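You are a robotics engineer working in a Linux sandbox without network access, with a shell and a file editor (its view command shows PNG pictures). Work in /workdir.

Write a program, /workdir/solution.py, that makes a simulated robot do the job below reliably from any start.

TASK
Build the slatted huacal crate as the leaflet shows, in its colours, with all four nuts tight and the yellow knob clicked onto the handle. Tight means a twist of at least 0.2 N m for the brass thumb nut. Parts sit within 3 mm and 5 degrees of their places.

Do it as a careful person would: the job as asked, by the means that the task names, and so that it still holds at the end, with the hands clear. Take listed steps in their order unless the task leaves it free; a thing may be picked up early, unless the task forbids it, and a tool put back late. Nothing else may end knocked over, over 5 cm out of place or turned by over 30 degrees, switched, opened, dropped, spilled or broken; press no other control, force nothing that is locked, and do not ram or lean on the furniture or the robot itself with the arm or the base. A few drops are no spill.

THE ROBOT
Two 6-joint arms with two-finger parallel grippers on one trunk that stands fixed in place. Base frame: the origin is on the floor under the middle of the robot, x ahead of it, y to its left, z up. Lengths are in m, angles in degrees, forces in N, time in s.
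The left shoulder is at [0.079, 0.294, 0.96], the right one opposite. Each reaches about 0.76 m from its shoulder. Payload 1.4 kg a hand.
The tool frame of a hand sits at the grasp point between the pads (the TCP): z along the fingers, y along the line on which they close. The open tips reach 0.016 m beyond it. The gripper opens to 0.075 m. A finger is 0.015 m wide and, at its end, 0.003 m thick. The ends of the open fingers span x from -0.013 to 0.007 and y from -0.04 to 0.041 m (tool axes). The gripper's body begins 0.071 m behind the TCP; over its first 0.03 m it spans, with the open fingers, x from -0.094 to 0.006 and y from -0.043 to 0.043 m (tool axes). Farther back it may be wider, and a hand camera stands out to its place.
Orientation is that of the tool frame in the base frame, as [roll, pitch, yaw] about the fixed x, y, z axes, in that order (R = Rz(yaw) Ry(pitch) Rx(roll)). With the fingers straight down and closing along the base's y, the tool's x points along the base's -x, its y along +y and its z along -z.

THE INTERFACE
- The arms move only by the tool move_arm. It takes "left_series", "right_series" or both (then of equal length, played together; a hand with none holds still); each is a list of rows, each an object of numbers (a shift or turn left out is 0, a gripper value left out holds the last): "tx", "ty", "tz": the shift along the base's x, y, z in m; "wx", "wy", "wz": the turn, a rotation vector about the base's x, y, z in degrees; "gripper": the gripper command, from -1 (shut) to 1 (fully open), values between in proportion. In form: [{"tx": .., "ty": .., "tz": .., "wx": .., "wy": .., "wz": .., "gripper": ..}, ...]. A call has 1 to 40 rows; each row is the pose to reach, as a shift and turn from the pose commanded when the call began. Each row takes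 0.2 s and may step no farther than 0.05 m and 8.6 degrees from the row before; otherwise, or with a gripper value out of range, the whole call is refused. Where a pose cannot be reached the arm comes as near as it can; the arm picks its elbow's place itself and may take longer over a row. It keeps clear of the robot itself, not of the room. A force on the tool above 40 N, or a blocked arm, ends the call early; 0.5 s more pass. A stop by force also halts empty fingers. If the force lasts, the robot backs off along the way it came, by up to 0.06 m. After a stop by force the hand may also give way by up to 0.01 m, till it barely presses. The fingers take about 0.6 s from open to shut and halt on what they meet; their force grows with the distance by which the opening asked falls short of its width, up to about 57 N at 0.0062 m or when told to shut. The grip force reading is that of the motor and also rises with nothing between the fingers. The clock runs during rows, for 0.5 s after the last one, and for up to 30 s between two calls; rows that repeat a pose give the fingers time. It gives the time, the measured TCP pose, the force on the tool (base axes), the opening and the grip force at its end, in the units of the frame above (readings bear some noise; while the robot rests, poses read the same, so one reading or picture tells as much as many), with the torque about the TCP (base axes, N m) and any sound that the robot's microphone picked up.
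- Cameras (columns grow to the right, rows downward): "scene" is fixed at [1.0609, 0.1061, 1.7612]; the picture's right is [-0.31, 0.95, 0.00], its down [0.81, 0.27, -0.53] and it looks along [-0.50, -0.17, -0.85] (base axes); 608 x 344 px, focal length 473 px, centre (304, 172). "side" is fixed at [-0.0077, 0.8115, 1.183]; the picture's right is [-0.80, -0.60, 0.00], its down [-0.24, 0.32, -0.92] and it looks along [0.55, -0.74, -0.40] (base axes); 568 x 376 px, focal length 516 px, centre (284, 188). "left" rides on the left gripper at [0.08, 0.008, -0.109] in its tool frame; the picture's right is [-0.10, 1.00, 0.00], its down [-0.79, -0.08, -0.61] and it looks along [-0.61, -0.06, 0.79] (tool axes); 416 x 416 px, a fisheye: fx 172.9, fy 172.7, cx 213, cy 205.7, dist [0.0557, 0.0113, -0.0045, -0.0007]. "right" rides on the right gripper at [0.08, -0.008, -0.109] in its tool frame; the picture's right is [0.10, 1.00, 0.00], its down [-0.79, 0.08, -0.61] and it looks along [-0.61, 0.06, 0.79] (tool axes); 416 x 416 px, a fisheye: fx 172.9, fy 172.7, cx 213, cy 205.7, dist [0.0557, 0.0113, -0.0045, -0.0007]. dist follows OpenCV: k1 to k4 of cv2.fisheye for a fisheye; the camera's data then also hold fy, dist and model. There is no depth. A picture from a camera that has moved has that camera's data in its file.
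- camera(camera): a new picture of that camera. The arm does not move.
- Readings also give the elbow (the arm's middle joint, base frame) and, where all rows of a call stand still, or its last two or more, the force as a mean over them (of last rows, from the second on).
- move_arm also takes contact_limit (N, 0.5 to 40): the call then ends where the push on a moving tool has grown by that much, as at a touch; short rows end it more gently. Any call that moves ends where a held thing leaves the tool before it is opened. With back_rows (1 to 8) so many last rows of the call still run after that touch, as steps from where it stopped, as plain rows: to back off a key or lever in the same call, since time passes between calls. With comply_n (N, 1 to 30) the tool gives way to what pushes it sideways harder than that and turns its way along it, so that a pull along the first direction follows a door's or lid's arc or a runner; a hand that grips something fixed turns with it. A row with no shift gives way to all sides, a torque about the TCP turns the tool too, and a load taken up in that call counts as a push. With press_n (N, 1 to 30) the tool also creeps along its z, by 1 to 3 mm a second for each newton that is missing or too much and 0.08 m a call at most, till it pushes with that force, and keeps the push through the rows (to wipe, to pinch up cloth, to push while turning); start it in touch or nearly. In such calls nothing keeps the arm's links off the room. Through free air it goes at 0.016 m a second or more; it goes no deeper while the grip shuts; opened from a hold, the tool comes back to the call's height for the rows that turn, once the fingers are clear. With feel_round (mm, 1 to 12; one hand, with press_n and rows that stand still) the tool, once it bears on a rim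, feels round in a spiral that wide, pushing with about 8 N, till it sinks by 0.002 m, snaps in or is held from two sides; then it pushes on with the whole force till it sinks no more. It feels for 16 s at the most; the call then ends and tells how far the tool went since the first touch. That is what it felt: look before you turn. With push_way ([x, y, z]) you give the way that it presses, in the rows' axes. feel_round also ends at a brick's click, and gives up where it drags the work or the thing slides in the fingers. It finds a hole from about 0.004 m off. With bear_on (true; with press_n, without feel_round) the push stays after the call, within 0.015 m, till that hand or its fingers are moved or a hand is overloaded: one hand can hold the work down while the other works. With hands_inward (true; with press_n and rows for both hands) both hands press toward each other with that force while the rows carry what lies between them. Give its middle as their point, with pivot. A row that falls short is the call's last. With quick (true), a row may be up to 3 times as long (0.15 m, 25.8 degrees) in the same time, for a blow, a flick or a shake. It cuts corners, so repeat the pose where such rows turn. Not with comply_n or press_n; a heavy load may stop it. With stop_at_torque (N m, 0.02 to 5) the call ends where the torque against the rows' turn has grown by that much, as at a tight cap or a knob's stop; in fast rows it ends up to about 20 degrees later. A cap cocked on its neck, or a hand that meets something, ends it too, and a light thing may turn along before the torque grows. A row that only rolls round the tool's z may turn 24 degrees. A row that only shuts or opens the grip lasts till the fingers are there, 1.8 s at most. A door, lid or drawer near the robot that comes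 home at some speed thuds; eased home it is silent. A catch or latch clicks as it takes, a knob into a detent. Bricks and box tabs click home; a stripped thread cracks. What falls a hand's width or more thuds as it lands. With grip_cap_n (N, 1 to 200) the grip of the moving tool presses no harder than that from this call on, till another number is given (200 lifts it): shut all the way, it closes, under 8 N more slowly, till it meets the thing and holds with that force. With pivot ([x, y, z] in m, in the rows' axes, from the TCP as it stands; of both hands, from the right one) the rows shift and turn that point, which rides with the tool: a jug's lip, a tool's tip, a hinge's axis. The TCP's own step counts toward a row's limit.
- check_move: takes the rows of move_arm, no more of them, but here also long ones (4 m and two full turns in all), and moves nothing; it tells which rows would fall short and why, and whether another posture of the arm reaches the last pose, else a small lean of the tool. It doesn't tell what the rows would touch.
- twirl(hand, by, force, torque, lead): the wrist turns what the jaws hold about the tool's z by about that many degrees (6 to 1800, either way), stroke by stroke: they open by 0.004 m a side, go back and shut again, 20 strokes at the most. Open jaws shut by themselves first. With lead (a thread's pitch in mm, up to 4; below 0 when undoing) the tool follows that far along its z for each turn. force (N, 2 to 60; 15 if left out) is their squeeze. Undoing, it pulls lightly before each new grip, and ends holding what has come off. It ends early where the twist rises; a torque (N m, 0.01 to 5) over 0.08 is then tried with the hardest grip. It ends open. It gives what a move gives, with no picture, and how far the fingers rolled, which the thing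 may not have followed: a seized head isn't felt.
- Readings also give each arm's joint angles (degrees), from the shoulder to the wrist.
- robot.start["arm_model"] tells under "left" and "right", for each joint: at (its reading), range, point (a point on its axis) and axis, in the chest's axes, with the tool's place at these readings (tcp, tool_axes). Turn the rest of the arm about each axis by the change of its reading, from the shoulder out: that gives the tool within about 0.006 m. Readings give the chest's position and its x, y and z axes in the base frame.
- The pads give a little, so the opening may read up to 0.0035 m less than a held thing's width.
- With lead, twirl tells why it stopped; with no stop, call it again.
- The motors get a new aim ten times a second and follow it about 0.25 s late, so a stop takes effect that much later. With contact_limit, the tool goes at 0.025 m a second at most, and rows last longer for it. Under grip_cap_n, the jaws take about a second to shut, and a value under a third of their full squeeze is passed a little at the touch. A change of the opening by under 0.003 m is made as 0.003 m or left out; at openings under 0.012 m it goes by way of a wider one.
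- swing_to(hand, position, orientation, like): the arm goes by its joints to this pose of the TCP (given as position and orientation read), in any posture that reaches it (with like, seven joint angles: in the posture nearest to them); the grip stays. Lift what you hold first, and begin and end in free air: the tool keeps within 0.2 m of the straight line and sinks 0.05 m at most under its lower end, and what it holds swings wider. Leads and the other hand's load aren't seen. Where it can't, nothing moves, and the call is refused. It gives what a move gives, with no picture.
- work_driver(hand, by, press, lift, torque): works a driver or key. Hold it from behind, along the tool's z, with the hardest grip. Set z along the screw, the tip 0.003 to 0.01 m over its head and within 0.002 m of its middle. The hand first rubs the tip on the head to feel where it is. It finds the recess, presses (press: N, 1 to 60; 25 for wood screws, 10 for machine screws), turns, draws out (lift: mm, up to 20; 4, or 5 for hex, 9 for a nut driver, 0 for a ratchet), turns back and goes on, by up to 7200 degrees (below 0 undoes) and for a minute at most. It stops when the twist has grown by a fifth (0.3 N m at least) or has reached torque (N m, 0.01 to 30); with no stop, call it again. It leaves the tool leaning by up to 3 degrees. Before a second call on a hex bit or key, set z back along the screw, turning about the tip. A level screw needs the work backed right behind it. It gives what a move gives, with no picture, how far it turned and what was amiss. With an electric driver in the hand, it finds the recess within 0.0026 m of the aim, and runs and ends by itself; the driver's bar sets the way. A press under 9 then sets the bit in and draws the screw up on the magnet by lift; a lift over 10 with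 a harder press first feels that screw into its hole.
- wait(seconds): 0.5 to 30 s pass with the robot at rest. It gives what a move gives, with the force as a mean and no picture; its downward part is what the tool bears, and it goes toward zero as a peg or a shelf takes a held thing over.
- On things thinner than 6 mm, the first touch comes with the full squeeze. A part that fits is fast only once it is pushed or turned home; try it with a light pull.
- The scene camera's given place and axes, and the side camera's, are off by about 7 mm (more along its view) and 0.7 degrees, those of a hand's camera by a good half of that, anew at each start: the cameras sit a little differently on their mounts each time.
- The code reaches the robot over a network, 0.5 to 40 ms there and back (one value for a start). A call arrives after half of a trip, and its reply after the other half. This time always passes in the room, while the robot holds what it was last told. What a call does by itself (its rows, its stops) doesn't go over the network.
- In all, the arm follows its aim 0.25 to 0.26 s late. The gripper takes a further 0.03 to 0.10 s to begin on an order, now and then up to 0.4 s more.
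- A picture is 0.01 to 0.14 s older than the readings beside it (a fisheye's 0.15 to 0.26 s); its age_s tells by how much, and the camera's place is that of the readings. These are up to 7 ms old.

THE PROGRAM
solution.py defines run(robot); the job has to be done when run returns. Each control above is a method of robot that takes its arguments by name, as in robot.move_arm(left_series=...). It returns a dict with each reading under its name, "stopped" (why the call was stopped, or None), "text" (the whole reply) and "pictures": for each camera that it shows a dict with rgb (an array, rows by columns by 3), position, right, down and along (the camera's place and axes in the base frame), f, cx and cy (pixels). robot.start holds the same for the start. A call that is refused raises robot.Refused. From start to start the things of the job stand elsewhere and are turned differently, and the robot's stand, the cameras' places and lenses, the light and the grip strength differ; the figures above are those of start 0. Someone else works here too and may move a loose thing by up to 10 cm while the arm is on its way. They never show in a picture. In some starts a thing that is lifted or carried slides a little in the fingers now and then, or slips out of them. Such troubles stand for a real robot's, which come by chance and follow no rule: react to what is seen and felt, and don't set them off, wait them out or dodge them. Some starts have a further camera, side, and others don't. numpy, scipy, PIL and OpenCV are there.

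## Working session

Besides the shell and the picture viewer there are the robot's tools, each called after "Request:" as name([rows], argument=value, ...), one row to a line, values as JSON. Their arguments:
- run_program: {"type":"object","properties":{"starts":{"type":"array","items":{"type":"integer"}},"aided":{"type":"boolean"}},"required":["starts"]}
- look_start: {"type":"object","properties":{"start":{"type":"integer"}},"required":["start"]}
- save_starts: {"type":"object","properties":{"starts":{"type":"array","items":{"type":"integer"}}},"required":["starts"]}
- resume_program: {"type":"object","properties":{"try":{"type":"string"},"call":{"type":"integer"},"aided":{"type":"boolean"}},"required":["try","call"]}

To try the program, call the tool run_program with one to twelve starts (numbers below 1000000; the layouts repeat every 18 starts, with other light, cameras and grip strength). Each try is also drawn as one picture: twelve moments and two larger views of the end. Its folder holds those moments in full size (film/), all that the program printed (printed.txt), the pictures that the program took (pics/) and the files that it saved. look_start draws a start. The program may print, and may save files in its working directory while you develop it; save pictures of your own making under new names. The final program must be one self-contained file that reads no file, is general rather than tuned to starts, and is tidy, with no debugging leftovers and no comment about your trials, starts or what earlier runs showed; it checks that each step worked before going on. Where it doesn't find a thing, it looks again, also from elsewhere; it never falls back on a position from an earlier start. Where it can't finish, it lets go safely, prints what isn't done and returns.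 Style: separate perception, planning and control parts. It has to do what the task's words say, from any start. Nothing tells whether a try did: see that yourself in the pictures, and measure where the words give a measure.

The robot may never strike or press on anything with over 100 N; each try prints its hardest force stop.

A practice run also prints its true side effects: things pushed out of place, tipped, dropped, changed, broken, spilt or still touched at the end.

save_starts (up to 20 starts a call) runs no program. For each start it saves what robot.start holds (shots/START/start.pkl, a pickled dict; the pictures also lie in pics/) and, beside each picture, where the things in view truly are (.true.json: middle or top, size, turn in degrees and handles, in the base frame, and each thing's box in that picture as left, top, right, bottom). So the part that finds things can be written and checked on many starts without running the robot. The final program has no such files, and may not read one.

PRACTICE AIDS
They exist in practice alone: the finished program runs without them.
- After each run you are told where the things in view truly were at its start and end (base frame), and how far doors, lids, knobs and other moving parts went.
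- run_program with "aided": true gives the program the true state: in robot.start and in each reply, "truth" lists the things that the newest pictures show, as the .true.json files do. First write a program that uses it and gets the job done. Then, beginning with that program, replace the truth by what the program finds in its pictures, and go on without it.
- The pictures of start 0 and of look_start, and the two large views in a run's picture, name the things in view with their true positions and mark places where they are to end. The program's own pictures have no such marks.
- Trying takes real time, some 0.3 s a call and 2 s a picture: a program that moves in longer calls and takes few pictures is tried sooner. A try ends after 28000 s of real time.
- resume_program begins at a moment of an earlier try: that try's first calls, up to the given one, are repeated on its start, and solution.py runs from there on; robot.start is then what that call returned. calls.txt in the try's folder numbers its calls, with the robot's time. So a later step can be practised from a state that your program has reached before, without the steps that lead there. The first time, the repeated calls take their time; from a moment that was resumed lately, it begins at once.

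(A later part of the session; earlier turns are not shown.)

```bash
cd /workdir; cat src/j_job.py; cat exp/run.py exp/base.py exp/e12.py
```

```text
# --------------------------------------------------------------------------------------
# The job
# --------------------------------------------------------------------------------------

def take_shots(hands, poses):
    shots = []
    for hand in hands:
        for spec in poses:
            T = mirrored(hand, *spec)
            hand.follow([*hand.model.swing(hand.tool, T, 0.04), T], opening=0)
            shots.append(Shot(hand))
    return shots


def survey(hands):
    """Look over the table from above; calibrate both arms and map the parts."""
    shots = take_shots(hands, SURVEY)
    rough = [(shot, slats) for shot in shots for slats in [rough_slats(shot.view)] if slats]
    Calibration(hands, [shot for shot, _ in rough]).by_edges([slats for _, slats in rough], (7, 6, 4, 3, 2, 1.5))
    calibration = Calibration(hands, shots)
    for shot, T in zip(shots, calibration.cameras(calibration.errors)):
        shot.view.pose = T
        shot.found = find(shot.view, KIT)
    for gate in (0, 0.02, 0.01):
        calibration.by_pairs(gate)
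    bodies = [body.may_slide(0.01, 0.05) for body in merge_findings(shots)]
    calibration.by_edges([[b for b in bodies if norm(b.position - shot.view.pose[:3, 3]) < 0.5] for shot in shots], (6, 4, 3, 2, 1.5))
    return Scene(bodies, *table_maps([shot.view for shot in shots], bodies))


def area_of(states, outline, margin):
    area = np.zeros(MAP_SIZE, np.uint8)
    for points in placed(np.asarray(states), outline):
        cv2.fillConvexPoly(area, cv2.convexHull(np.column_stack(cells(points)[::-1]).astype(np.int32)), 1)
    return cv2.dilate(area, disc(margin)) > 0


class Job:
    """Decides on the next step from what is known to be done."""

    def __init__(self, hands, scene):
        self.hands, self.scene, self.worker = hands, scene, Worker(hands, scene)
        near_edge = MAP_CORNER[0] + MAP_CELL * scene.table[:, cells((0, 0))[1]].argmax()
        self.station = np.array([max(0.37, near_edge + 0.08), 0.035, math.pi / 2])
        self.tight, self.rest_home, self.setbacks = set(), None, 0

    def usual_takers(self, body):
        grasps = GRASPS[body.kind]
        if body.kind == 'rod':
            return [(hand, grasps.poses[g], grasps.widths[g]) for _, hand, g, _ in self.rod_options(pose_of(self.station))]
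        return [(hand, grasps.poses[g], grasps.widths[g]) for hand in self.hands for g in np.argsort(grasps.costs)[:4]]

    def shift(self, body, wanted, reserved, ledges=()):
        """Move a part to a better spot, the rod together with its rest; False if there is no way to."""
        for rest in [rest for rest in self.scene.of_kind('rest') if lies_on(body, rest)]:
            body, wanted = rest, [(hand, inv(rest.pose) @ body.pose @ T, width) for hand, T, width in wanted]
        if body.kind == 'rest' and self.rest_home is None:
            self.rest_home = body.pose.copy()
        relay = plan_relay(self.scene, self.hands, body, wanted, reserved, ledges)
        if relay:
            hand, grasp, spot = relay
            self.worker.pick(hand, body, grasp)
            self.worker.put(hand, pose(spot[:3, 3], (spot @ GRASPS[body.kind].poses[grasp] @ hand.hold)[:3, :3]))
            return True
        drag = plan_finger_drag(self.scene, self.hands, body) if body.kind in LAYERS else None
        if drag:
            self.worker.drag(drag[0], body, *drag[1:])
        return bool(drag)

    def put_down(self, hand):
        """Put what a hand holds on the nearest free spot."""
        load = [body for body, _ in hand.load]
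        reserved = area_of([state_of(self.scene.crate.pose), self.station], DECK_OUTLINE, 0.02)
        spots = free_spots(self.scene, load[0], load, reserved)
        poses = spots @ inv(hand.hold)
        costs = reach_costs(hand.model, poses) + 5 * norm(poses[:, :3, 3] - hand.tool[:3, 3], axis=1)
        best = np.argsort(costs)[:300]
        costs = costs[best] + grasp_costs(hand.model, Room(self.scene, load), poses[best], np.full(len(best), hand.opening + 0.002))
        if not np.isfinite(costs).any():
            raise Setback('there is no room to put a part down')
        self.worker.put(hand, spots[best[costs.argmin()]])

    def bring_floor(self):
        """Clear one part out of the floor's way, or pull the floor nearer to its station. False once it is there."""
        scene, state = self.scene, state_of(self.scene.crate.pose)
        pull, passed = None, [state]
        if station_miss(state, self.station) > 1:
            for strokes in plan_floor_strokes(scene, self.hands, self.station)[:40]:
                pull = plan_post_pull(scene, self.hands, *strokes[0])
                if pull:
                    passed = np.vstack([states for _, _, states in strokes])
                    break
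            else:
                raise Setback('the floor is out of reach')
        around = area_of([self.station], DECK_OUTLINE, 0.02)
        in_the_way = around | area_of(passed, DECK_OUTLINE, 0.003)
        reserved = area_of(np.vstack([passed, np.linspace(state, self.station, 8)]), DECK_OUTLINE, 0.045)
        blockers = [b for b in scene.loose if in_the_way[cells(apply(b.pose, b.shape.edges[:, :3]))].any()]
        blockers = [next((rod for rod in scene.of_kind('rod') if lies_on(rod, b)), b) for b in blockers]
        for body in sorted(dict.fromkeys(blockers), key=lambda b: (b.kind != 'rod', b.position[0])):
            if self.shift(body, self.usual_takers(body), reserved):
                return True
            log('  cannot shift', body.kind)  # dev
        if pull:
            self.worker.pull_floor(*pull, np.r_[strokes[0][1], 0], strokes[0][2][-1])
        return bool(pull)

    def fetch(self, kind, options, ledges=()):
        """Pick up a part for the cheapest of the options (cost, hand, grasp, place) and return hand and place.

        Where none can be had so, bring one nearer and return None."""
        scene, grasps = self.scene, GRASPS[kind]
        for hand in [hand for hand in self.hands if hand.load]:
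            fitting = [o for o in options if hand.load[0][0].kind == kind and o[1] is hand and o[2] == hand.grasp]
            if fitting and (self.setbacks % 3 or kind == 'rod'):
                return hand, min(fitting, key=lambda o: o[0])[3]
            return self.put_down(hand)
        if not scene.of_kind(kind):
            self.worker.look_round(kind)
        bodies = scene.of_kind(kind)
        if not bodies or not options:
            raise Setback(f'there is no {kind} part to be had')
        costs = {(hand, body): pick_costs(hand, scene, body) for hand in self.hands for body in bodies}
        _, body, (_, hand, grasp, place) = min(((o[0] + costs[o[1], b][o[2]], b, o) for o in options for b in bodies), key=lambda c: c[0])
        if np.isfinite(costs[hand, body][grasp]):
            self.worker.pick(hand, body, grasp)
            return hand, place
        best = sorted(options, key=lambda o: o[0] + grasps.costs[o[2]])
        wanted = [(h, grasps.poses[g], grasps.widths[g]) for hand in self.hands for _, h, g, _ in [o for o in best if o[1] is hand][:6]]
        reserved = area_of([state_of(scene.crate.pose)], DECK_OUTLINE, 0.02)
        for body in sorted(bodies, key=lambda b: min(hand.model.distance(b.position) for hand in self.hands)):
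            if self.shift(body, wanted, reserved, ledges):
                return None
        raise Setback(f'no {kind} part is within reach')

    def add_slat(self, kind, places):
        crate, grasps, room = self.scene.crate, GRASPS[kind], Room(self.scene)
        options = [(lowest_release(hand.model, room, crate.pose @ place, grasps.poses[g], grasps.widths[g])[1], hand, g, place)
                   for hand in self.hands for place in places for g in np.flatnonzero(grasps.costs < 0.8)]
        taken = self.fetch(kind, [option for option in options if np.isfinite(option[0])])
        if taken:
            self.worker.thread(*taken)

    def add_nut(self, seats):
        crate, grasps, options = self.scene.crate, GRASPS['nut'], []
        for hand, seat, (first, lean) in itertools.product(self.hands, seats, enumerate(LEANS)):
            stroke = len(plan_stroke(hand.model, crate, seat, grasps.poses[first])) if 18 <= lean <= 39 else 0
            if stroke >= 22:
                options += [(20 / stroke, hand, g, seat) for g in range(first, len(grasps.costs), len(LEANS))]
        taken = self.fetch('nut', options)
        if taken:
            self.worker.start_nut(*taken)

    def turner(self, seat):
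        """The hand that best turns the nut at this seat."""
        crate = self.scene.crate
        return max(self.hands, key=lambda hand: len(plan_stroke(hand.model, crate, seat, NUT_GRIP))
                   - 100 * hand.model.distance(apply(crate.pose, seat[:3, 3])))

    def tighten_nuts(self, numbers):
        hand = self.turner(NUT_SEATS[numbers[0]])
        helper = self.worker.other(hand)
        self.worker.hold_crate(helper)
        for number in [n for n in numbers if self.turner(NUT_SEATS[n]) is hand]:
            if self.worker.tighten(hand, NUT_SEATS[number], helper):
                self.tight.add(number)
            else:
                self.scene.crate.take_off(NUT_SEATS[number], 0.01)
                self.scene.crate.add('nut', STARTED_NUTS[number])
        self.worker.release_crate(helper)

    def rod_options(self, crate_pose):
        """The hand leans so far that its camera sees the rod's tip between the fingers."""
        grasps = GRASPS['rod']
        options = [(sliding_cost(hand.model, crate_pose @ seat, 'rod', inv(T), ROD_L + 0.01), hand, g, seat)
                   for hand in self.hands for seat in ROD_SEATS for g, T in enumerate(grasps.poses)
                   if LEANS[g] > 30 and (crate_pose @ seat)[1, 0] * hand.model.sign < 0]
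        return [option for option in options if np.isfinite(option[0])]

    def add_rod(self):
        taken = self.fetch('rod', self.rod_options(self.scene.crate.pose))
        if taken:
            self.worker.insert_rod(*taken)

    def add_knob(self, rod_seat):
        crate, grasps = self.scene.crate, GRASPS['knob']
        hand = next(hand for hand in self.hands if (crate.pose @ rod_seat)[1, 0] * hand.model.sign > 0)
        options = [(sliding_cost(hand.model, crate.pose @ rod_seat @ KNOB_SEAT, 'knob', round_hold(T), SPIGOT + 0.03), hand, g, rod_seat)
                   for g, T in enumerate(grasps.poses) if round_hold(T)[2, 0] < -0.3]
        taken = self.fetch('knob', [option for option in options if np.isfinite(option[0])])
        if taken:
            self.worker.click_on(*taken)

    def rest_is_home(self):
        return self.rest_home is None or any(norm(difference(rest.pose, self.rest_home) * np.repeat([1, 0.1], 3)) < 0.025
                                             for rest in self.scene.of_kind('rest'))

    def return_rest(self):
        """The rod's rest goes back to where it stood; the crate makes room for it first."""
        scene, grasps, home = self.scene, GRASPS['rest'], self.rest_home
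        place, outline = [state_of(home)], rim(REST_L / 2, REST_W / 2)
        if area_of(place, outline, 0.035)[cells(apply(scene.crate.pose, DECK_OUTLINE))].any():
            return self.worker.move_crate(*plan_crate_move(scene, self.hands, area_of(place, outline, 0.055)))
        room = Room(scene, scene.of_kind('rest'))
        options = [(cost, hand, g, home) for hand in self.hands
                   for g, cost in enumerate(grasp_costs(hand.model, room, home @ grasps.poses, grasps.widths)) if np.isfinite(cost)]
        taken = self.fetch('rest', options)
        if taken:
            self.worker.put(*taken)

    def tasks(self):
        """What is left to do, in the leaflet's order: a name and an action that brings it a step further."""
        crate = self.scene.crate
        for layer, kind in enumerate(LAYERS):
            places = crate.free(slat_places(layer))
            if places:
                yield f'layer {layer + 1} of the slats', functools.partial(self.add_slat, kind, places + [T @ HALF_TURN for T in places])
        for seat, started in zip(NUT_SEATS, STARTED_NUTS):
            if not crate.free([started]):
                yield 'running a nut down', functools.partial(self.worker.run_down, self.turner(seat), seat)
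        if crate.free(NUT_SEATS):
            yield 'setting the nuts on', functools.partial(self.add_nut, crate.free(NUT_SEATS))
        if len(self.tight) < len(POSTS):
            yield 'tightening the nuts', functools.partial(self.tighten_nuts, sorted(set(range(len(POSTS))) - self.tight))
        if not crate.place_of('rod'):
            yield 'the handle rod', self.add_rod
        if not crate.place_of('knob'):
            yield 'the knob', lambda: self.add_knob(crate.place_of('rod')[0])
        if not self.rest_is_home():
            yield "putting the rod's rest back", self.return_rest

    def step(self):
        """Do the next thing that the job needs. False when nothing is left."""
        if not (self.scene.crate.parts or any(hand.load for hand in self.hands)) and self.bring_floor():
            return True
        for _, action in self.tasks():
            action()
            return True
        return False

    def recover(self, refusal):
        for hand in sorted(self.hands, key=lambda hand: not hand.load):
            with contextlib.suppress(Setback, refusal):
                self.worker.back_off(hand)

    def finish(self, refusal):
        """Put down what is still held, and take the hands clear."""
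        for hand in self.hands:
            with contextlib.suppress(Setback, refusal):
                if hand.load:
                    self.put_down(hand)
            with contextlib.suppress(Setback, refusal):
                self.worker.park(hand)

import traceback, glob
def dump_state(job, robot):
    sc = job.scene; B = sc.bodies
    d = dict(hands=[dict(errors=h.model.errors, drift=h.model.drift, lag=h.lag, mount=h.mount, aim=h.aim, reading={k: v for k, v in h.reading.items() if k != 'pictures'},
                         grasp=h.grasp, load=[(B.index(b), T) for b, T in h.load]) for h in job.hands],
             bodies=[(b.kind, b.pose) for b in B], parts=sc.crate.parts, table=np.packbits(sc.table), clutter=np.packbits(sc.clutter),
             away=[h.side for h in job.worker.away],
             extra={k: v for k, v in vars(job).items() if k not in ('hands', 'scene', 'worker')})
    pickle.dump(d, open('state_%d.pkl' % robot.n, 'wb'))
def load_state(robot, path):
    d = pickle.load(open(path, 'rb')); hands = []
    un = lambda a: np.unpackbits(a).reshape(MAP_SIZE) > 0
    sc = Scene([Body(k, T) for k, T in d['bodies']], un(d['table']), un(d['clutter']))
    for k, T in d['parts']: sc.crate.add(k, T)
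    for side, s in zip(('left', 'right'), d['hands']):
        h = Hand.__new__(Hand); h.robot, h.side, h.model = robot, side, ArmModel(side)
        h.model.set_errors(s['errors']); h.model.drift = s['drift']; h.lag, h.mount, h.aim, h.reading = s['lag'], s['mount'], s['aim'], s['reading']
        h.load = [(sc.bodies[i], T) for i, T in s['load']]; h.grasp = s.get('grasp'); hands.append(h)
    job = Job(hands, sc); job.worker.away = [h for h in hands if h.side in d['away']]
    vars(job).update(d['extra'])
    return job
def resumed(robot):
    if not RESUME or robot.start['time_s'] < 1: return None
    s = os.path.basename(os.getcwd()).split('_start')[-1].split('_')[0]
    for run_, n in RESUME:
        if run_.split('_start')[-1].split('_')[0] == s or len(RESUME) == 1:
            robot.n = n
            return load_state(robot, '/workdir/runs/%s/state_%d.pkl' % (run_, n))
def run(robot):
    robot = Rec(robot)
    job = resumed(robot)
    if job is None:
        hands = [Hand(robot, s) for s in ('left', 'right')]
        job = Job(hands, survey(hands))
        log('missing', job.scene.missing(), 'station', job.station)
    for k in range(STEPS):
        dump_state(job, robot); log('== step', k, 'call', robot.n, 'cpu', round(time.process_time()), 't', max(h.reading['time_s'] for h in job.hands))
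        try:
            if not job.step(): break
        except (Setback, robot.Refused) as e:
            log('SETBACK', robot.n, e); print('setback', robot.n, str(e)[:70]); job.setbacks += 1
            if job.setbacks > MAXBAD: break
            job.recover(robot.Refused)
        except Exception:
            log(traceback.format_exc()); print(traceback.format_exc()[-300:]); break
    dump_state(job, robot); log('== end call', robot.n)
    job.finish(robot.Refused)
    print('left:', [name for name, _ in job.tasks()][:1], 'cpu', round(time.process_time()))
    closing_shots(job, robot)
def closing_shots(job, robot):
    robot.camera(camera='scene')
    crate = job.scene.crate
    if crate.place_of('knob'):
        h = job.hands[0]; p = (crate.pose @ crate.place_of('knob')[0])[:3, 3]
        try:
            job.worker.travel(h, hand_pose(p + (0.03, 0, 0.04), 0, 15), 0.075); job.scene.look(h, crate); log('closing', robot.n); job.worker.park(h)
        except Setback as e: log(e)

import pickle, time, os
np.set_printoptions(precision=4, suppress=True, linewidth=170)
class Rec:
    """development recorder"""
    def __init__(self, robot):
        self._r=robot; self.start=robot.start; self.Refused=robot.Refused; self.n=0
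        self.f=open('log.pkl','wb'); self._put('start',{},robot.start)
    def _put(self,name,kw,r):
        r=dict(r); r['pictures']={c:dict({k:v for k,v in p.items() if k!='rgb'},png=cv2.imencode('.png',p['rgb'])[1]) for c,p in r.get('pictures',{}).items()}
        pickle.dump((self.n,name,kw,r),self.f); self.f.flush()
    def __getattr__(self,name):
        fn=getattr(self._r,name)
        def call(**kw):
            r=fn(**kw); self.n+=1; self._put(name,kw,r); return r
        return call

_logf=open('dev.txt','w')
def log(*a): print(*a,file=_logf); _logf.flush()
STEPS=90; MAXBAD=8; RESUME=[]
_tighten=Worker.tighten
def tighten(self, hand, seat, helper):
    ok=_tighten(self, hand, seat, helper)
    if os.getcwd().split('_start')[-1] in ('2','5','13') and not getattr(self,'probed',0):
        self.probed=1; crate=self.scene.crate
        places=plan_stroke(hand.model, crate, seat, NUT_GRIP); place=places[len(places)//2]
        self.reach_nut(hand, place, helper)
        for sign,count in ((-1,8),(1,14)):
            hand.grip(0); T=hand.tool; centre=apply(crate.pose,seat[:3,3]); y0=yaw_of(T); out=[]
            for k in range(count):
                G=pose(centre,rot_z(sign*math.radians(2*k)))@pose(-centre)@T
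                hand.follow([G,G,G],touching=True); out.append('%.1f:%.2f'%(math.degrees(wrap(yaw_of(hand.tool)-y0)),hand.torque[2]))
                if hand.torque[2]>.42: break
            log('  PROBE',sign,' '.join(out)); self.let_go(hand)
        self.withdraw(hand,.03); ok=_tighten(self, hand, seat, helper)
    return ok
Worker.tighten=tighten
```

```bash
cd /workdir; cat src/f_world.py; cat tmp/dev.py tmp/lg.py tmp/pics.py tmp/calls.py
```

```text
# --------------------------------------------------------------------------------------
# Perception: calibration and the map of the table
# --------------------------------------------------------------------------------------

MAP_CELL, MAP_CORNER, MAP_SIZE = 0.002, np.array([0.0, -0.9]), (480, 900)


def cells(points):
    """Rows and columns of the map under these points."""
    ij = np.rint((np.asarray(points)[..., :2] - MAP_CORNER) / MAP_CELL).astype(int)
    return np.clip(ij[..., 0], 0, MAP_SIZE[0] - 1), np.clip(ij[..., 1], 0, MAP_SIZE[1] - 1)


def disc(radius):
    n = round(radius / MAP_CELL)
    return (np.hypot(*np.mgrid[-n:n + 1, -n:n + 1]) < n + 0.5).astype(np.uint8)


def draw_heights(heights, body):
    """Raise a map of heights over the table to the body's top."""
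    corners = np.array([(x, y, z) for x in (1, -1) for y in (1, -1) for z in (1, -1)])
    ring = np.arange(12) * math.pi / 6
    solids = [centre + half * corners for centre, half, _ in body.shape.boxes]
    for centre, axis, radius, half, *_ in body.shape.cylinders:
        u = np.roll(np.abs(axis), 1)
        rim = centre + radius * (np.outer(np.cos(ring), u) + np.outer(np.sin(ring), np.cross(axis, u)))
        solids.append(np.vstack([rim + half * axis, rim - half * axis]))
    for solid in solids:
        points = apply(body.pose, solid)
        i, j = cells(points)
        window = heights[i.min():i.max() + 1, j.min():j.max() + 1]
        patch = np.zeros(window.shape, np.float32)
        outline = cv2.convexHull(np.column_stack([j - j.min(), i - i.min()]).astype(np.int32))
        np.maximum(window, cv2.fillConvexPoly(patch, outline, float(points[:, 2].max() - TABLE_Z)), out=window)
    return heights


def height_map(bodies):
    heights = np.zeros(MAP_SIZE, np.float32)
    for body in bodies:
        draw_heights(heights, body)
    return heights


class Shot:
    """A survey picture, the arm's joints when it was taken, and the parts found in it."""

    def __init__(self, hand):
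        self.hand, self.joints, self.view, self.found = hand, hand.joints, hand.view(), []


class Calibration:
    """The errors of both arms, found from survey shots."""

    DOUBT = np.repeat([0.004, 0.006, 0.035], (3, 3, 6))
    PLAY = np.repeat([0.0007, 0.002], 3)

    def __init__(self, hands, shots):
        self.hands, self.shots = hands, shots
        self.doubt, self.play = np.tile(self.DOUBT, len(hands)), np.tile(self.PLAY, len(shots))
        self.errors = np.concatenate([hand.model.errors for hand in hands])

    def cameras(self, errors):
        for hand, own in zip(self.hands, errors.reshape(len(self.hands), -1)):
            hand.model.set_errors(own.copy())
        return [shot.hand.model.tool(shot.joints) @ shot.hand.mount for shot in self.shots]

    def _solve(self, misfit):
        self.errors = least_squares(lambda e: np.r_[misfit(self.cameras(e)), e / self.doubt], self.errors,
                                    loss='soft_l1', x_scale=self.doubt, ftol=1e-3, max_nfev=20).x
        for shot, T in zip(self.shots, self.cameras(self.errors)):
            shot.view.pose = T

    def by_edges(self, shown, reaches):
        """From the edges of the given bodies in each shot."""
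        def steps(starts, ends):
            return np.concatenate([own_step(A, B) for A, B in zip(starts, ends)])

        views = [shot.view for shot in self.shots]
        before = self.cameras(self.errors)
        moves = np.array([steps(before, self.cameras(self.errors + change)) for change in np.diag(self.doubt)])
        fit_views(views, shown, moves.T @ moves + np.diag(self.play ** 2), reaches)
        self._solve(lambda cameras: steps(cameras, [view.pose for view in views]) / self.play)

    def by_pairs(self, gate):
        """From the places of parts that were found in two shots."""
        shots = self.shots
        pairs = [(i, j, a, b) for i, one in enumerate(shots) for j, other in enumerate(shots[:i])
                 for a in one.found for b in other.found if same_part(a, b, 0.12 if KIT[a.kind] == 1 else gate)]
        sighted = [(i, body) for i, shot in enumerate(shots) for body in shot.found]
        taken_by, bodies = [i for i, _ in sighted], [body for _, body in sighted]
        first, second = ([bodies.index(pair[k]) for pair in pairs] for k in (2, 3))
        before = np.array([shot.view.pose for shot in shots])
        rays = np.array([apply(inv(before[i]), body.position) for i, body in sighted])

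        def places(cameras):
            T = np.array(cameras)[taken_by]
            d = np.einsum('nij,nj->ni', T[:, :3, :3], rays)
            return T[:, :3, 3] + d * (TABLE_Z - T[:, 2, 3:]) / d[:, 2:]

        def misfit(cameras):
            p = places(cameras)
            return np.r_[(p[first] - p[second])[:, :2].ravel() / 0.003, (np.array(cameras) - before)[:, 2].ravel() / 0.01]

        self._solve(misfit)
        for (i, body), place in zip(sighted, places([shot.view.pose for shot in shots])):
            body.pose = pose(place, rot_z(yaw_of(shots[i].view.pose @ inv(before[i]) @ body.pose)))


def same_part(a, b, distance):
    turn = wrap(yaw_of(a.pose) - yaw_of(b.pose), math.pi)
    return a.kind == b.kind and norm(a.position - b.position) < distance and (a.kind in ROUND or abs(turn) < 0.2)


def merge_findings(shots, known=()):
    """One body for each part: the nearest sighting of those that most shots agree on."""
    sighted = sorted(((norm(body.position - shot.view.pose[:3, 3]), body) for shot in shots for body in shot.found),
                     key=lambda pair: pair[0])
    groups = []
    for distance, body in sighted:
        group = next((g for g in groups if same_part(g[0], body, 0.015)), None)
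        if group is None:
            groups.append([body, 1 / distance])
        else:
            group[1] += 1 / distance
    bodies = list(known)
    for body, _ in sorted(groups, key=lambda g: (g[0].kind not in ('floor', 'rod'), -g[1])):
        if sum(b.kind == body.kind for b in bodies) < KIT[body.kind] and not any(overlap(body, b) for b in bodies):
            bodies.append(body)
    return bodies[len(known):]


def table_maps(views, bodies):
    """Where the table is, and where something stands on it that is no part of the kit."""
    step = 3
    i, j = np.mgrid[:MAP_SIZE[0]:step, :MAP_SIZE[1]:step] + (step - 1) / 2
    points = np.stack([i * MAP_CELL + MAP_CORNER[0], j * MAP_CELL + MAP_CORNER[1], np.full(i.shape, TABLE_Z)], -1)
    bare = np.zeros(i.shape, np.uint8)
    for view in views:
        uv = view.pixels(points)
        near = norm(points - view.pose[:3, 3], axis=-1) < 0.55
        bare |= near & view.sees(uv) & (view.sample(uv, tint_shares(view)['table']) > 0.7)
    bare = cv2.resize(cv2.morphologyEx(bare, cv2.MORPH_OPEN, np.ones((3, 3))), MAP_SIZE[::-1], interpolation=cv2.INTER_NEAREST)
    table = cv2.fillConvexPoly(np.zeros_like(bare), cv2.convexHull(cv2.findNonZero(bare)), 1)
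    parts = cv2.dilate((height_map(bodies) > 0).astype(np.uint8), disc(0.012))
    return table > 0, cv2.morphologyEx(table & ~(bare | parts) & 1, cv2.MORPH_OPEN, disc(0.02)) > 0


# --------------------------------------------------------------------------------------
# Perception: keeping track of the parts
# --------------------------------------------------------------------------------------

POSTS = np.array([(x, y, 0.0) for x in (POST_X, -POST_X) for y in (POST_Y, -POST_Y)])
HALF_TURN = pose(rotation=rot_z(math.pi))


def slat_places(layer):
    """The two places of a layer's slats on the floor."""
    z = DECK_TOP + layer * SLAT_H
    if layer % 2:
        return [pose((0, y, z)) for y in (POST_Y, -POST_Y)]
    return [pose((x, 0, z), rot_z(math.pi / 2)) for x in (POST_X, -POST_X)]


class Crate(Body):
    """The floor with all that has been put on it."""

    def add(self, kind, place):
        self.parts.append((kind, place))
        self.shape = self.shape.joined(SHAPES[kind], place)

    def take_off(self, place, within):
        kept = [part for part in self.parts if norm(part[1][:3, 3] - place[:3, 3]) > within]
        self.parts, self.shape = [], SHAPES['floor']
        for part in kept:
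            self.add(*part)

    def place_of(self, kind):
        return [place for own, place in self.parts if own == kind]

    def free(self, places):
        return [T for T in places if all(norm(T[:3, 3] - taken[:3, 3]) > 0.005 for _, taken in self.parts)]


class Scene:
    """What is believed to be where, checked against every new picture."""

    def __init__(self, bodies, table, clutter):
        self.crate = Crate('floor', next(b.pose for b in bodies if b.kind == 'floor'))
        self.loose = [b for b in bodies if b.kind != 'floor']
        self.table, self.clutter = table, clutter

    @property
    def bodies(self):
        return [self.crate] + self.loose

    def of_kind(self, kind):
        return [b for b in self.loose if b.kind == kind]

    def missing(self):
        kinds = [b.kind for b in self.bodies] + [kind for kind, _ in self.crate.parts]
        return [kind for kind in KIT if kinds.count(kind) < KIT[kind]]

    def look(self, hand, focus=None):
        """Fix the hand's pose by the parts in view, and their poses and that of its load by the hand."""
        view = hand.view()
        expected, load = view.pose.copy(), [body for body, _ in hand.load]
        for _ in range(2):
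            view.pose = expected.copy()
            near = [b for b in self.bodies if b not in load
                    and (b is focus or norm(b.position - expected[:3, 3]) < 0.3 + b.shape.radius)]
            doubtful = self._fit_all(view, near, load, focus)
            if not any([self._look_for(view, body, matched) for body, matched in doubtful]):
                break
        hand.correct(view.pose @ inv(expected))
        log('    look', hand.robot.n, (own_step(expected, view.pose)[:3] * 1e3).round(1), np.degrees(norm(own_step(expected, view.pose)[3:])).round(2), self.note)  # dev
        if load:
            self._look_at_load(hand, view, near)
        for body in find(view, self.missing(), self.bodies, 0.33):
            if body.kind in self.missing():
                log('      found', body.kind, body.position)  # dev
                self.loose.append(body)
        return view

    def _fit_all(self, view, bodies, load, focus):
        """Returns the bodies that fit badly. Round parts are too small to tell where the camera is."""
        for body in bodies:
            body.may_slide(*((0.005, 0.05) if body in (focus, self.crate) else (0.001, 0.01)))
        doubtful = []
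        self.note = ''  # dev
        for is_round, camera_doubt in ((False, (0.002, 0.007)), (True, (0, 0))):
            group = [b for b in bodies if (b.kind in ROUND) == is_round]
            if group:
                others = load + [b for b in bodies if b not in group]
                for body, matched, shown in zip(group, *fit(view, group, camera_doubt, (7, 4, 2.5, 1.5, 1.5), others).agreement()):
                    if shown >= 14 and matched < shown * (0.33 if body.parts else 0.75 if body is focus else 0.45):
                        doubtful.append((body, matched))
                    self.note += ' %s%s%d/%d' % ('*' * (body is focus), body.kind[:3], matched, shown) if body in (focus, self.crate) or body in dict(doubtful) else ''  # dev
        return doubtful

    def _look_at_load(self, hand, view, others):
        """The load may sit a little along the fingers from where it was gripped, or have slid or tipped between them."""
        body, hold = hand.load[0]
        others = others + [b for b, _ in hand.load[1:]]
        across, upright = np.abs(hold[1, :3]) > 0.7, np.array([False, False, True])

        def attempt(doubt, slide=0.0, tip=0.0):
            body.pose, body.doubt = hand.tool @ pose(rotation=rot_y(tip)) @ hold @ pose((slide, 0, 0)), doubt
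            edges = fit(view, [body], (0, 0), (6, 4, 2.5, 1.5, 1.5), others, Outline if body.kind == 'nut' else Edges)
            return *(count[0] for count in edges.agreement()), body.pose

        tight = np.r_[np.where(across, 0.0005, np.where(upright, 0.0003, 0.002)), 0, 0, 0 if body.kind in ROUND else 0.008]
        loose = np.r_[np.where(across, 0.0005, 0.003), np.where(across, 0.05, 0.008)]
        best = attempt(np.array([0.0005, 0.0007, 0.002, 0, 0.015, 0.008]) if body.kind == 'rod' else tight)
        first = best  # dev
        for slide, tip in ((0, 0), (0.008, 0), (-0.008, 0), (0, 0.1), (0, -0.1), (0.016, 0), (-0.016, 0), (0, 0.2), (0, -0.2)):
            if best[0] < 0.7 * best[1]:
                best = max(best, attempt(loose, slide, tip), key=lambda result: result[0] if result is best else 0.8 * result[0] - 2)
        log('      load %d/%d %d/%d' % (*first[:2], *best[:2]), (own_step(hand.tool @ hold, best[2])[:3] * 1e3).round(1), np.degrees(own_step(hand.tool @ hold, best[2])[3:]).round(1))  # dev
        change = inv(hand.tool) @ best[2] @ inv(hold) if best[0] >= 0.4 * best[1] else np.eye(4)
        hand.carry([(b, change @ T) for b, T in hand.load])

    def _look_for(self, view, body, matched):
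        """A part doesn't look as it should: True if it turns out to have been moved, or to be gone from there."""
        others = [b for b in self.bodies if b is not body]
        if body.parts:
            found, needed = [relocate(view, body).may_slide(0.008, 0.08)], 1.4 * matched + 15
            fit(view, found, reaches=(7, 4), others=others)
        else:
            found, needed = find(view, [body.kind], others, 0.35), 1.15 * matched
        found = [b for b in found if fit(view, [b], reaches=(2, 1.5), others=others).agreement()[0][0] > needed]
        if found:
            log('      refound', body.kind, body.position, [b.position for b in found])  # dev
            T = min(found, key=lambda b: norm(b.position - body.position)).pose
            body.pose = T if body.kind == 'rod' or T[:3, 0] @ body.pose[:3, 0] > 0 else T @ HALF_TURN
        elif body is not self.crate and bare_share(view, body, others) > 0.4:
            self.loose.remove(body)
            log('      gone', body.kind, body.position)  # dev
        return bool(found) or body not in self.bodies


def bare_share(view, body, others):
    """How much of where the body would be seen shows the table instead."""
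    _, height, inside, _ = stencil(body.kind)
    uv = view.pixels(apply(body.pose, np.column_stack([inside, np.full(len(inside), height)])))
    uv = uv[view.sees(uv) & (cast(view.pose[:3, 3], view.rays(uv), [body] + others)[3] == 0)]
    return view.sample(uv, tint_shares(view)['table']).mean() if len(uv) > 3 else math.nan
import pickle, glob, json, sys, time, os
os.environ.setdefault('OPENBLAS_NUM_THREADS','1')
for f in sorted(glob.glob('/workdir/src/[a-z]_*.py')): exec(compile(open(f).read(),f,'exec'))
sys.path.insert(0,'/workdir/tmp'); from mont import mont
np.set_printoptions(precision=3,suppress=True,linewidth=170)
def load(run):
    out=[]; f=open(f'/workdir/runs/{run}/log.pkl','rb')
    while True:
        try: out.append(pickle.load(f))
        except EOFError: break
    files=sorted(glob.glob(f'/workdir/runs/{run}/pics/*.png')); cams={}
    for p in files: cams.setdefault(p.split('_')[-1][:-4],[]).append(p)
    last=None
    for e in out:
        n,name,kw,r=e[:4]
        if 'left_position' in r: last=r
        r['last']=last
        for c,p in r.get('pictures',{}).items():
            if 'png' in p: p['rgb']=cv2.imdecode(p['png'],1)
            else: p['file']=cams[c].pop(0); p['rgb']=cv2.imread(p['file'])[...,::-1]
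    return out
def rp(r,side): return pose(r[side+'_position'],Rotation.from_euler('xyz',r[side+'_orientation'],degrees=True).as_matrix())
def truth_bodies(s):
    th={}
    for f in glob.glob(f'/workdir/shots/{s%18}/pics/*.true.json'):
        for t in json.load(open(f))['things']: th[(t['name'],tuple(t['centre']))]=t
    out=[]
    for t in th.values():
        k={'huacal':'floor','wooden':'rod'}.get(t['name'].split()[0],t['name'].split()[0]); yaw=t['yaw']-(90 if k=='rod' else 0)
        out.append(Body(k,pose([*t['centre'][:2],TABLE_Z],rot_z(np.radians(yaw)))))
    return out
def draw(view,E,s=3,box=None):
    im=cv2.resize(np.clip(view.rgb[...,::-1],0,255).astype(np.uint8),None,fx=s,fy=s,interpolation=cv2.INTER_CUBIC)
    if E is not None and len(E.owner):
        uv=view.pixels(E.points()); m=np.abs(E.equations()[0]) if hasattr(E,'found') else np.zeros(len(uv))
        for i,p in enumerate(uv):
            ok=(E.found[i] and m[i]<1) if hasattr(E,'found') else True
            cv2.circle(im,tuple(np.rint(((p+.5)*s-.5)*4).astype(int)),4,(255,0,255) if ok else (0,255,255),-1,cv2.LINE_AA,2)
    if box is not None: im=im[int(box[1]*s):int(box[3]*s),int(box[0]*s):int(box[2]*s)]
    return im
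def crude_mask(v):
    dark=(v.rgb.max(2)<75)&(np.ptp(v.rgb,axis=2)<22); dark[:172]=0; dark[:, :90]=0; dark[:,345:]=0
    dark=cv2.morphologyEx(dark.astype(np.uint8),cv2.MORPH_OPEN,np.ones((3,3))); dark[272:,90:345]=1
    v.usable[cv2.dilate(dark,np.ones((5,5)))>0]=0
def log(*a): print(*a)
class _R:
    n=0; start={'time_s':0}
def state(run,n):
    exec(open('/workdir/exp/run.py').read().split('def run(')[0],globals())
    return load_state(_R(),f'/workdir/runs/{run}/state_{n}.pkl')
def view_at(L,n,hand):
    e=[e for e in L if e[0]==n][0]; hand.reading=e[3]['last']
    v=View(e[3]['pictures'][hand.side]); v.pose=hand.tool@hand.mount; hide_gripper(v,hand.tool,hand.opening); return v
def wire(im,v,body,s,box,col):
    p,_,_=edge_points(body,v.pose[:3,3])
    for u in v.pixels(apply(body.pose,p)): cv2.circle(im,tuple(np.rint(((u-box[:2]+.5)*s-.5)*4).astype(int)),5,col,-1,cv2.LINE_AA,2)
import sys,re
run,a,b=sys.argv[1],int(sys.argv[2]),int(sys.argv[3]); pat=sys.argv[4] if len(sys.argv)>4 else '.'
n=0
for l in open(f'/workdir/runs/{run}/dev.txt'):
    m=re.search(r'(?:look|call|SETBACK) (\d+)',l)
    if m: n=int(m.group(1))
    if a<=n<=b and re.search(pat,l): print(re.sub(r'\s+',' ',l).replace('[ ','[')[:170])
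exec(open('/workdir/tmp/dev.py').read())
run=sys.argv[1]; s=float(sys.argv[2]); cols=int(sys.argv[3]); box=[int(x) for x in sys.argv[4].split(',')] if ',' in sys.argv[4] else None
want=[int(x) for x in sys.argv[5:]]; ims=[]
f=open(f'/workdir/runs/{run}/log.pkl','rb')
while True:
    try: n,name,kw,r=pickle.load(f)
    except EOFError: break
    if n in want and r['pictures']:
        im=cv2.imdecode(list(r['pictures'].values())[0]['png'],1)[...,::-1]
        if box: im=im[box[1]:box[3],box[0]:box[2]]
        im=np.ascontiguousarray(cv2.resize(im,None,fx=s,fy=s,interpolation=cv2.INTER_CUBIC)); cv2.putText(im,str(n),(3,14),0,.5,(0,255,255),1); ims.append(im)
mont(ims,'/workdir/tmp/a.png',cols,1)
exec(open('/workdir/tmp/dev.py').read())
run,a,b=sys.argv[1],int(sys.argv[2]),int(sys.argv[3])
L=load(run); M={s:ArmModel(s) for s in ('left','right')}
for n,name,kw,r in L:
    if not a<=n<=b or name=='camera' or name=='start': continue
    side='left' if 'left_series' in kw or kw.get('hand')=='left' else 'right'
    rows=kw.get(side+'_series',[{}]); l=rows[-1]
    T=rp(r,side); q=np.degrees(M[side].chain.inverse(T))
    print(n,side[0],len(rows),'cmd',np.array([l.get(k,0)*1e3 for k in('tx','ty','tz')]).round(1),np.array([l.get(k,0) for k in('wx','wy','wz')]).round(1),'pos',(T[:3,3]*1e3).round(1),'q',q.round(1),'F',np.round(r[side+'_force'],0),'w %.1f'%(r[side+'_grip_width']*1e3),'t %.1f'%r['time_s'],r['stopped'] or '', r['text'].split('time_s')[0][:int(sys.argv[4])] if len(sys.argv)>4 else '')
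```

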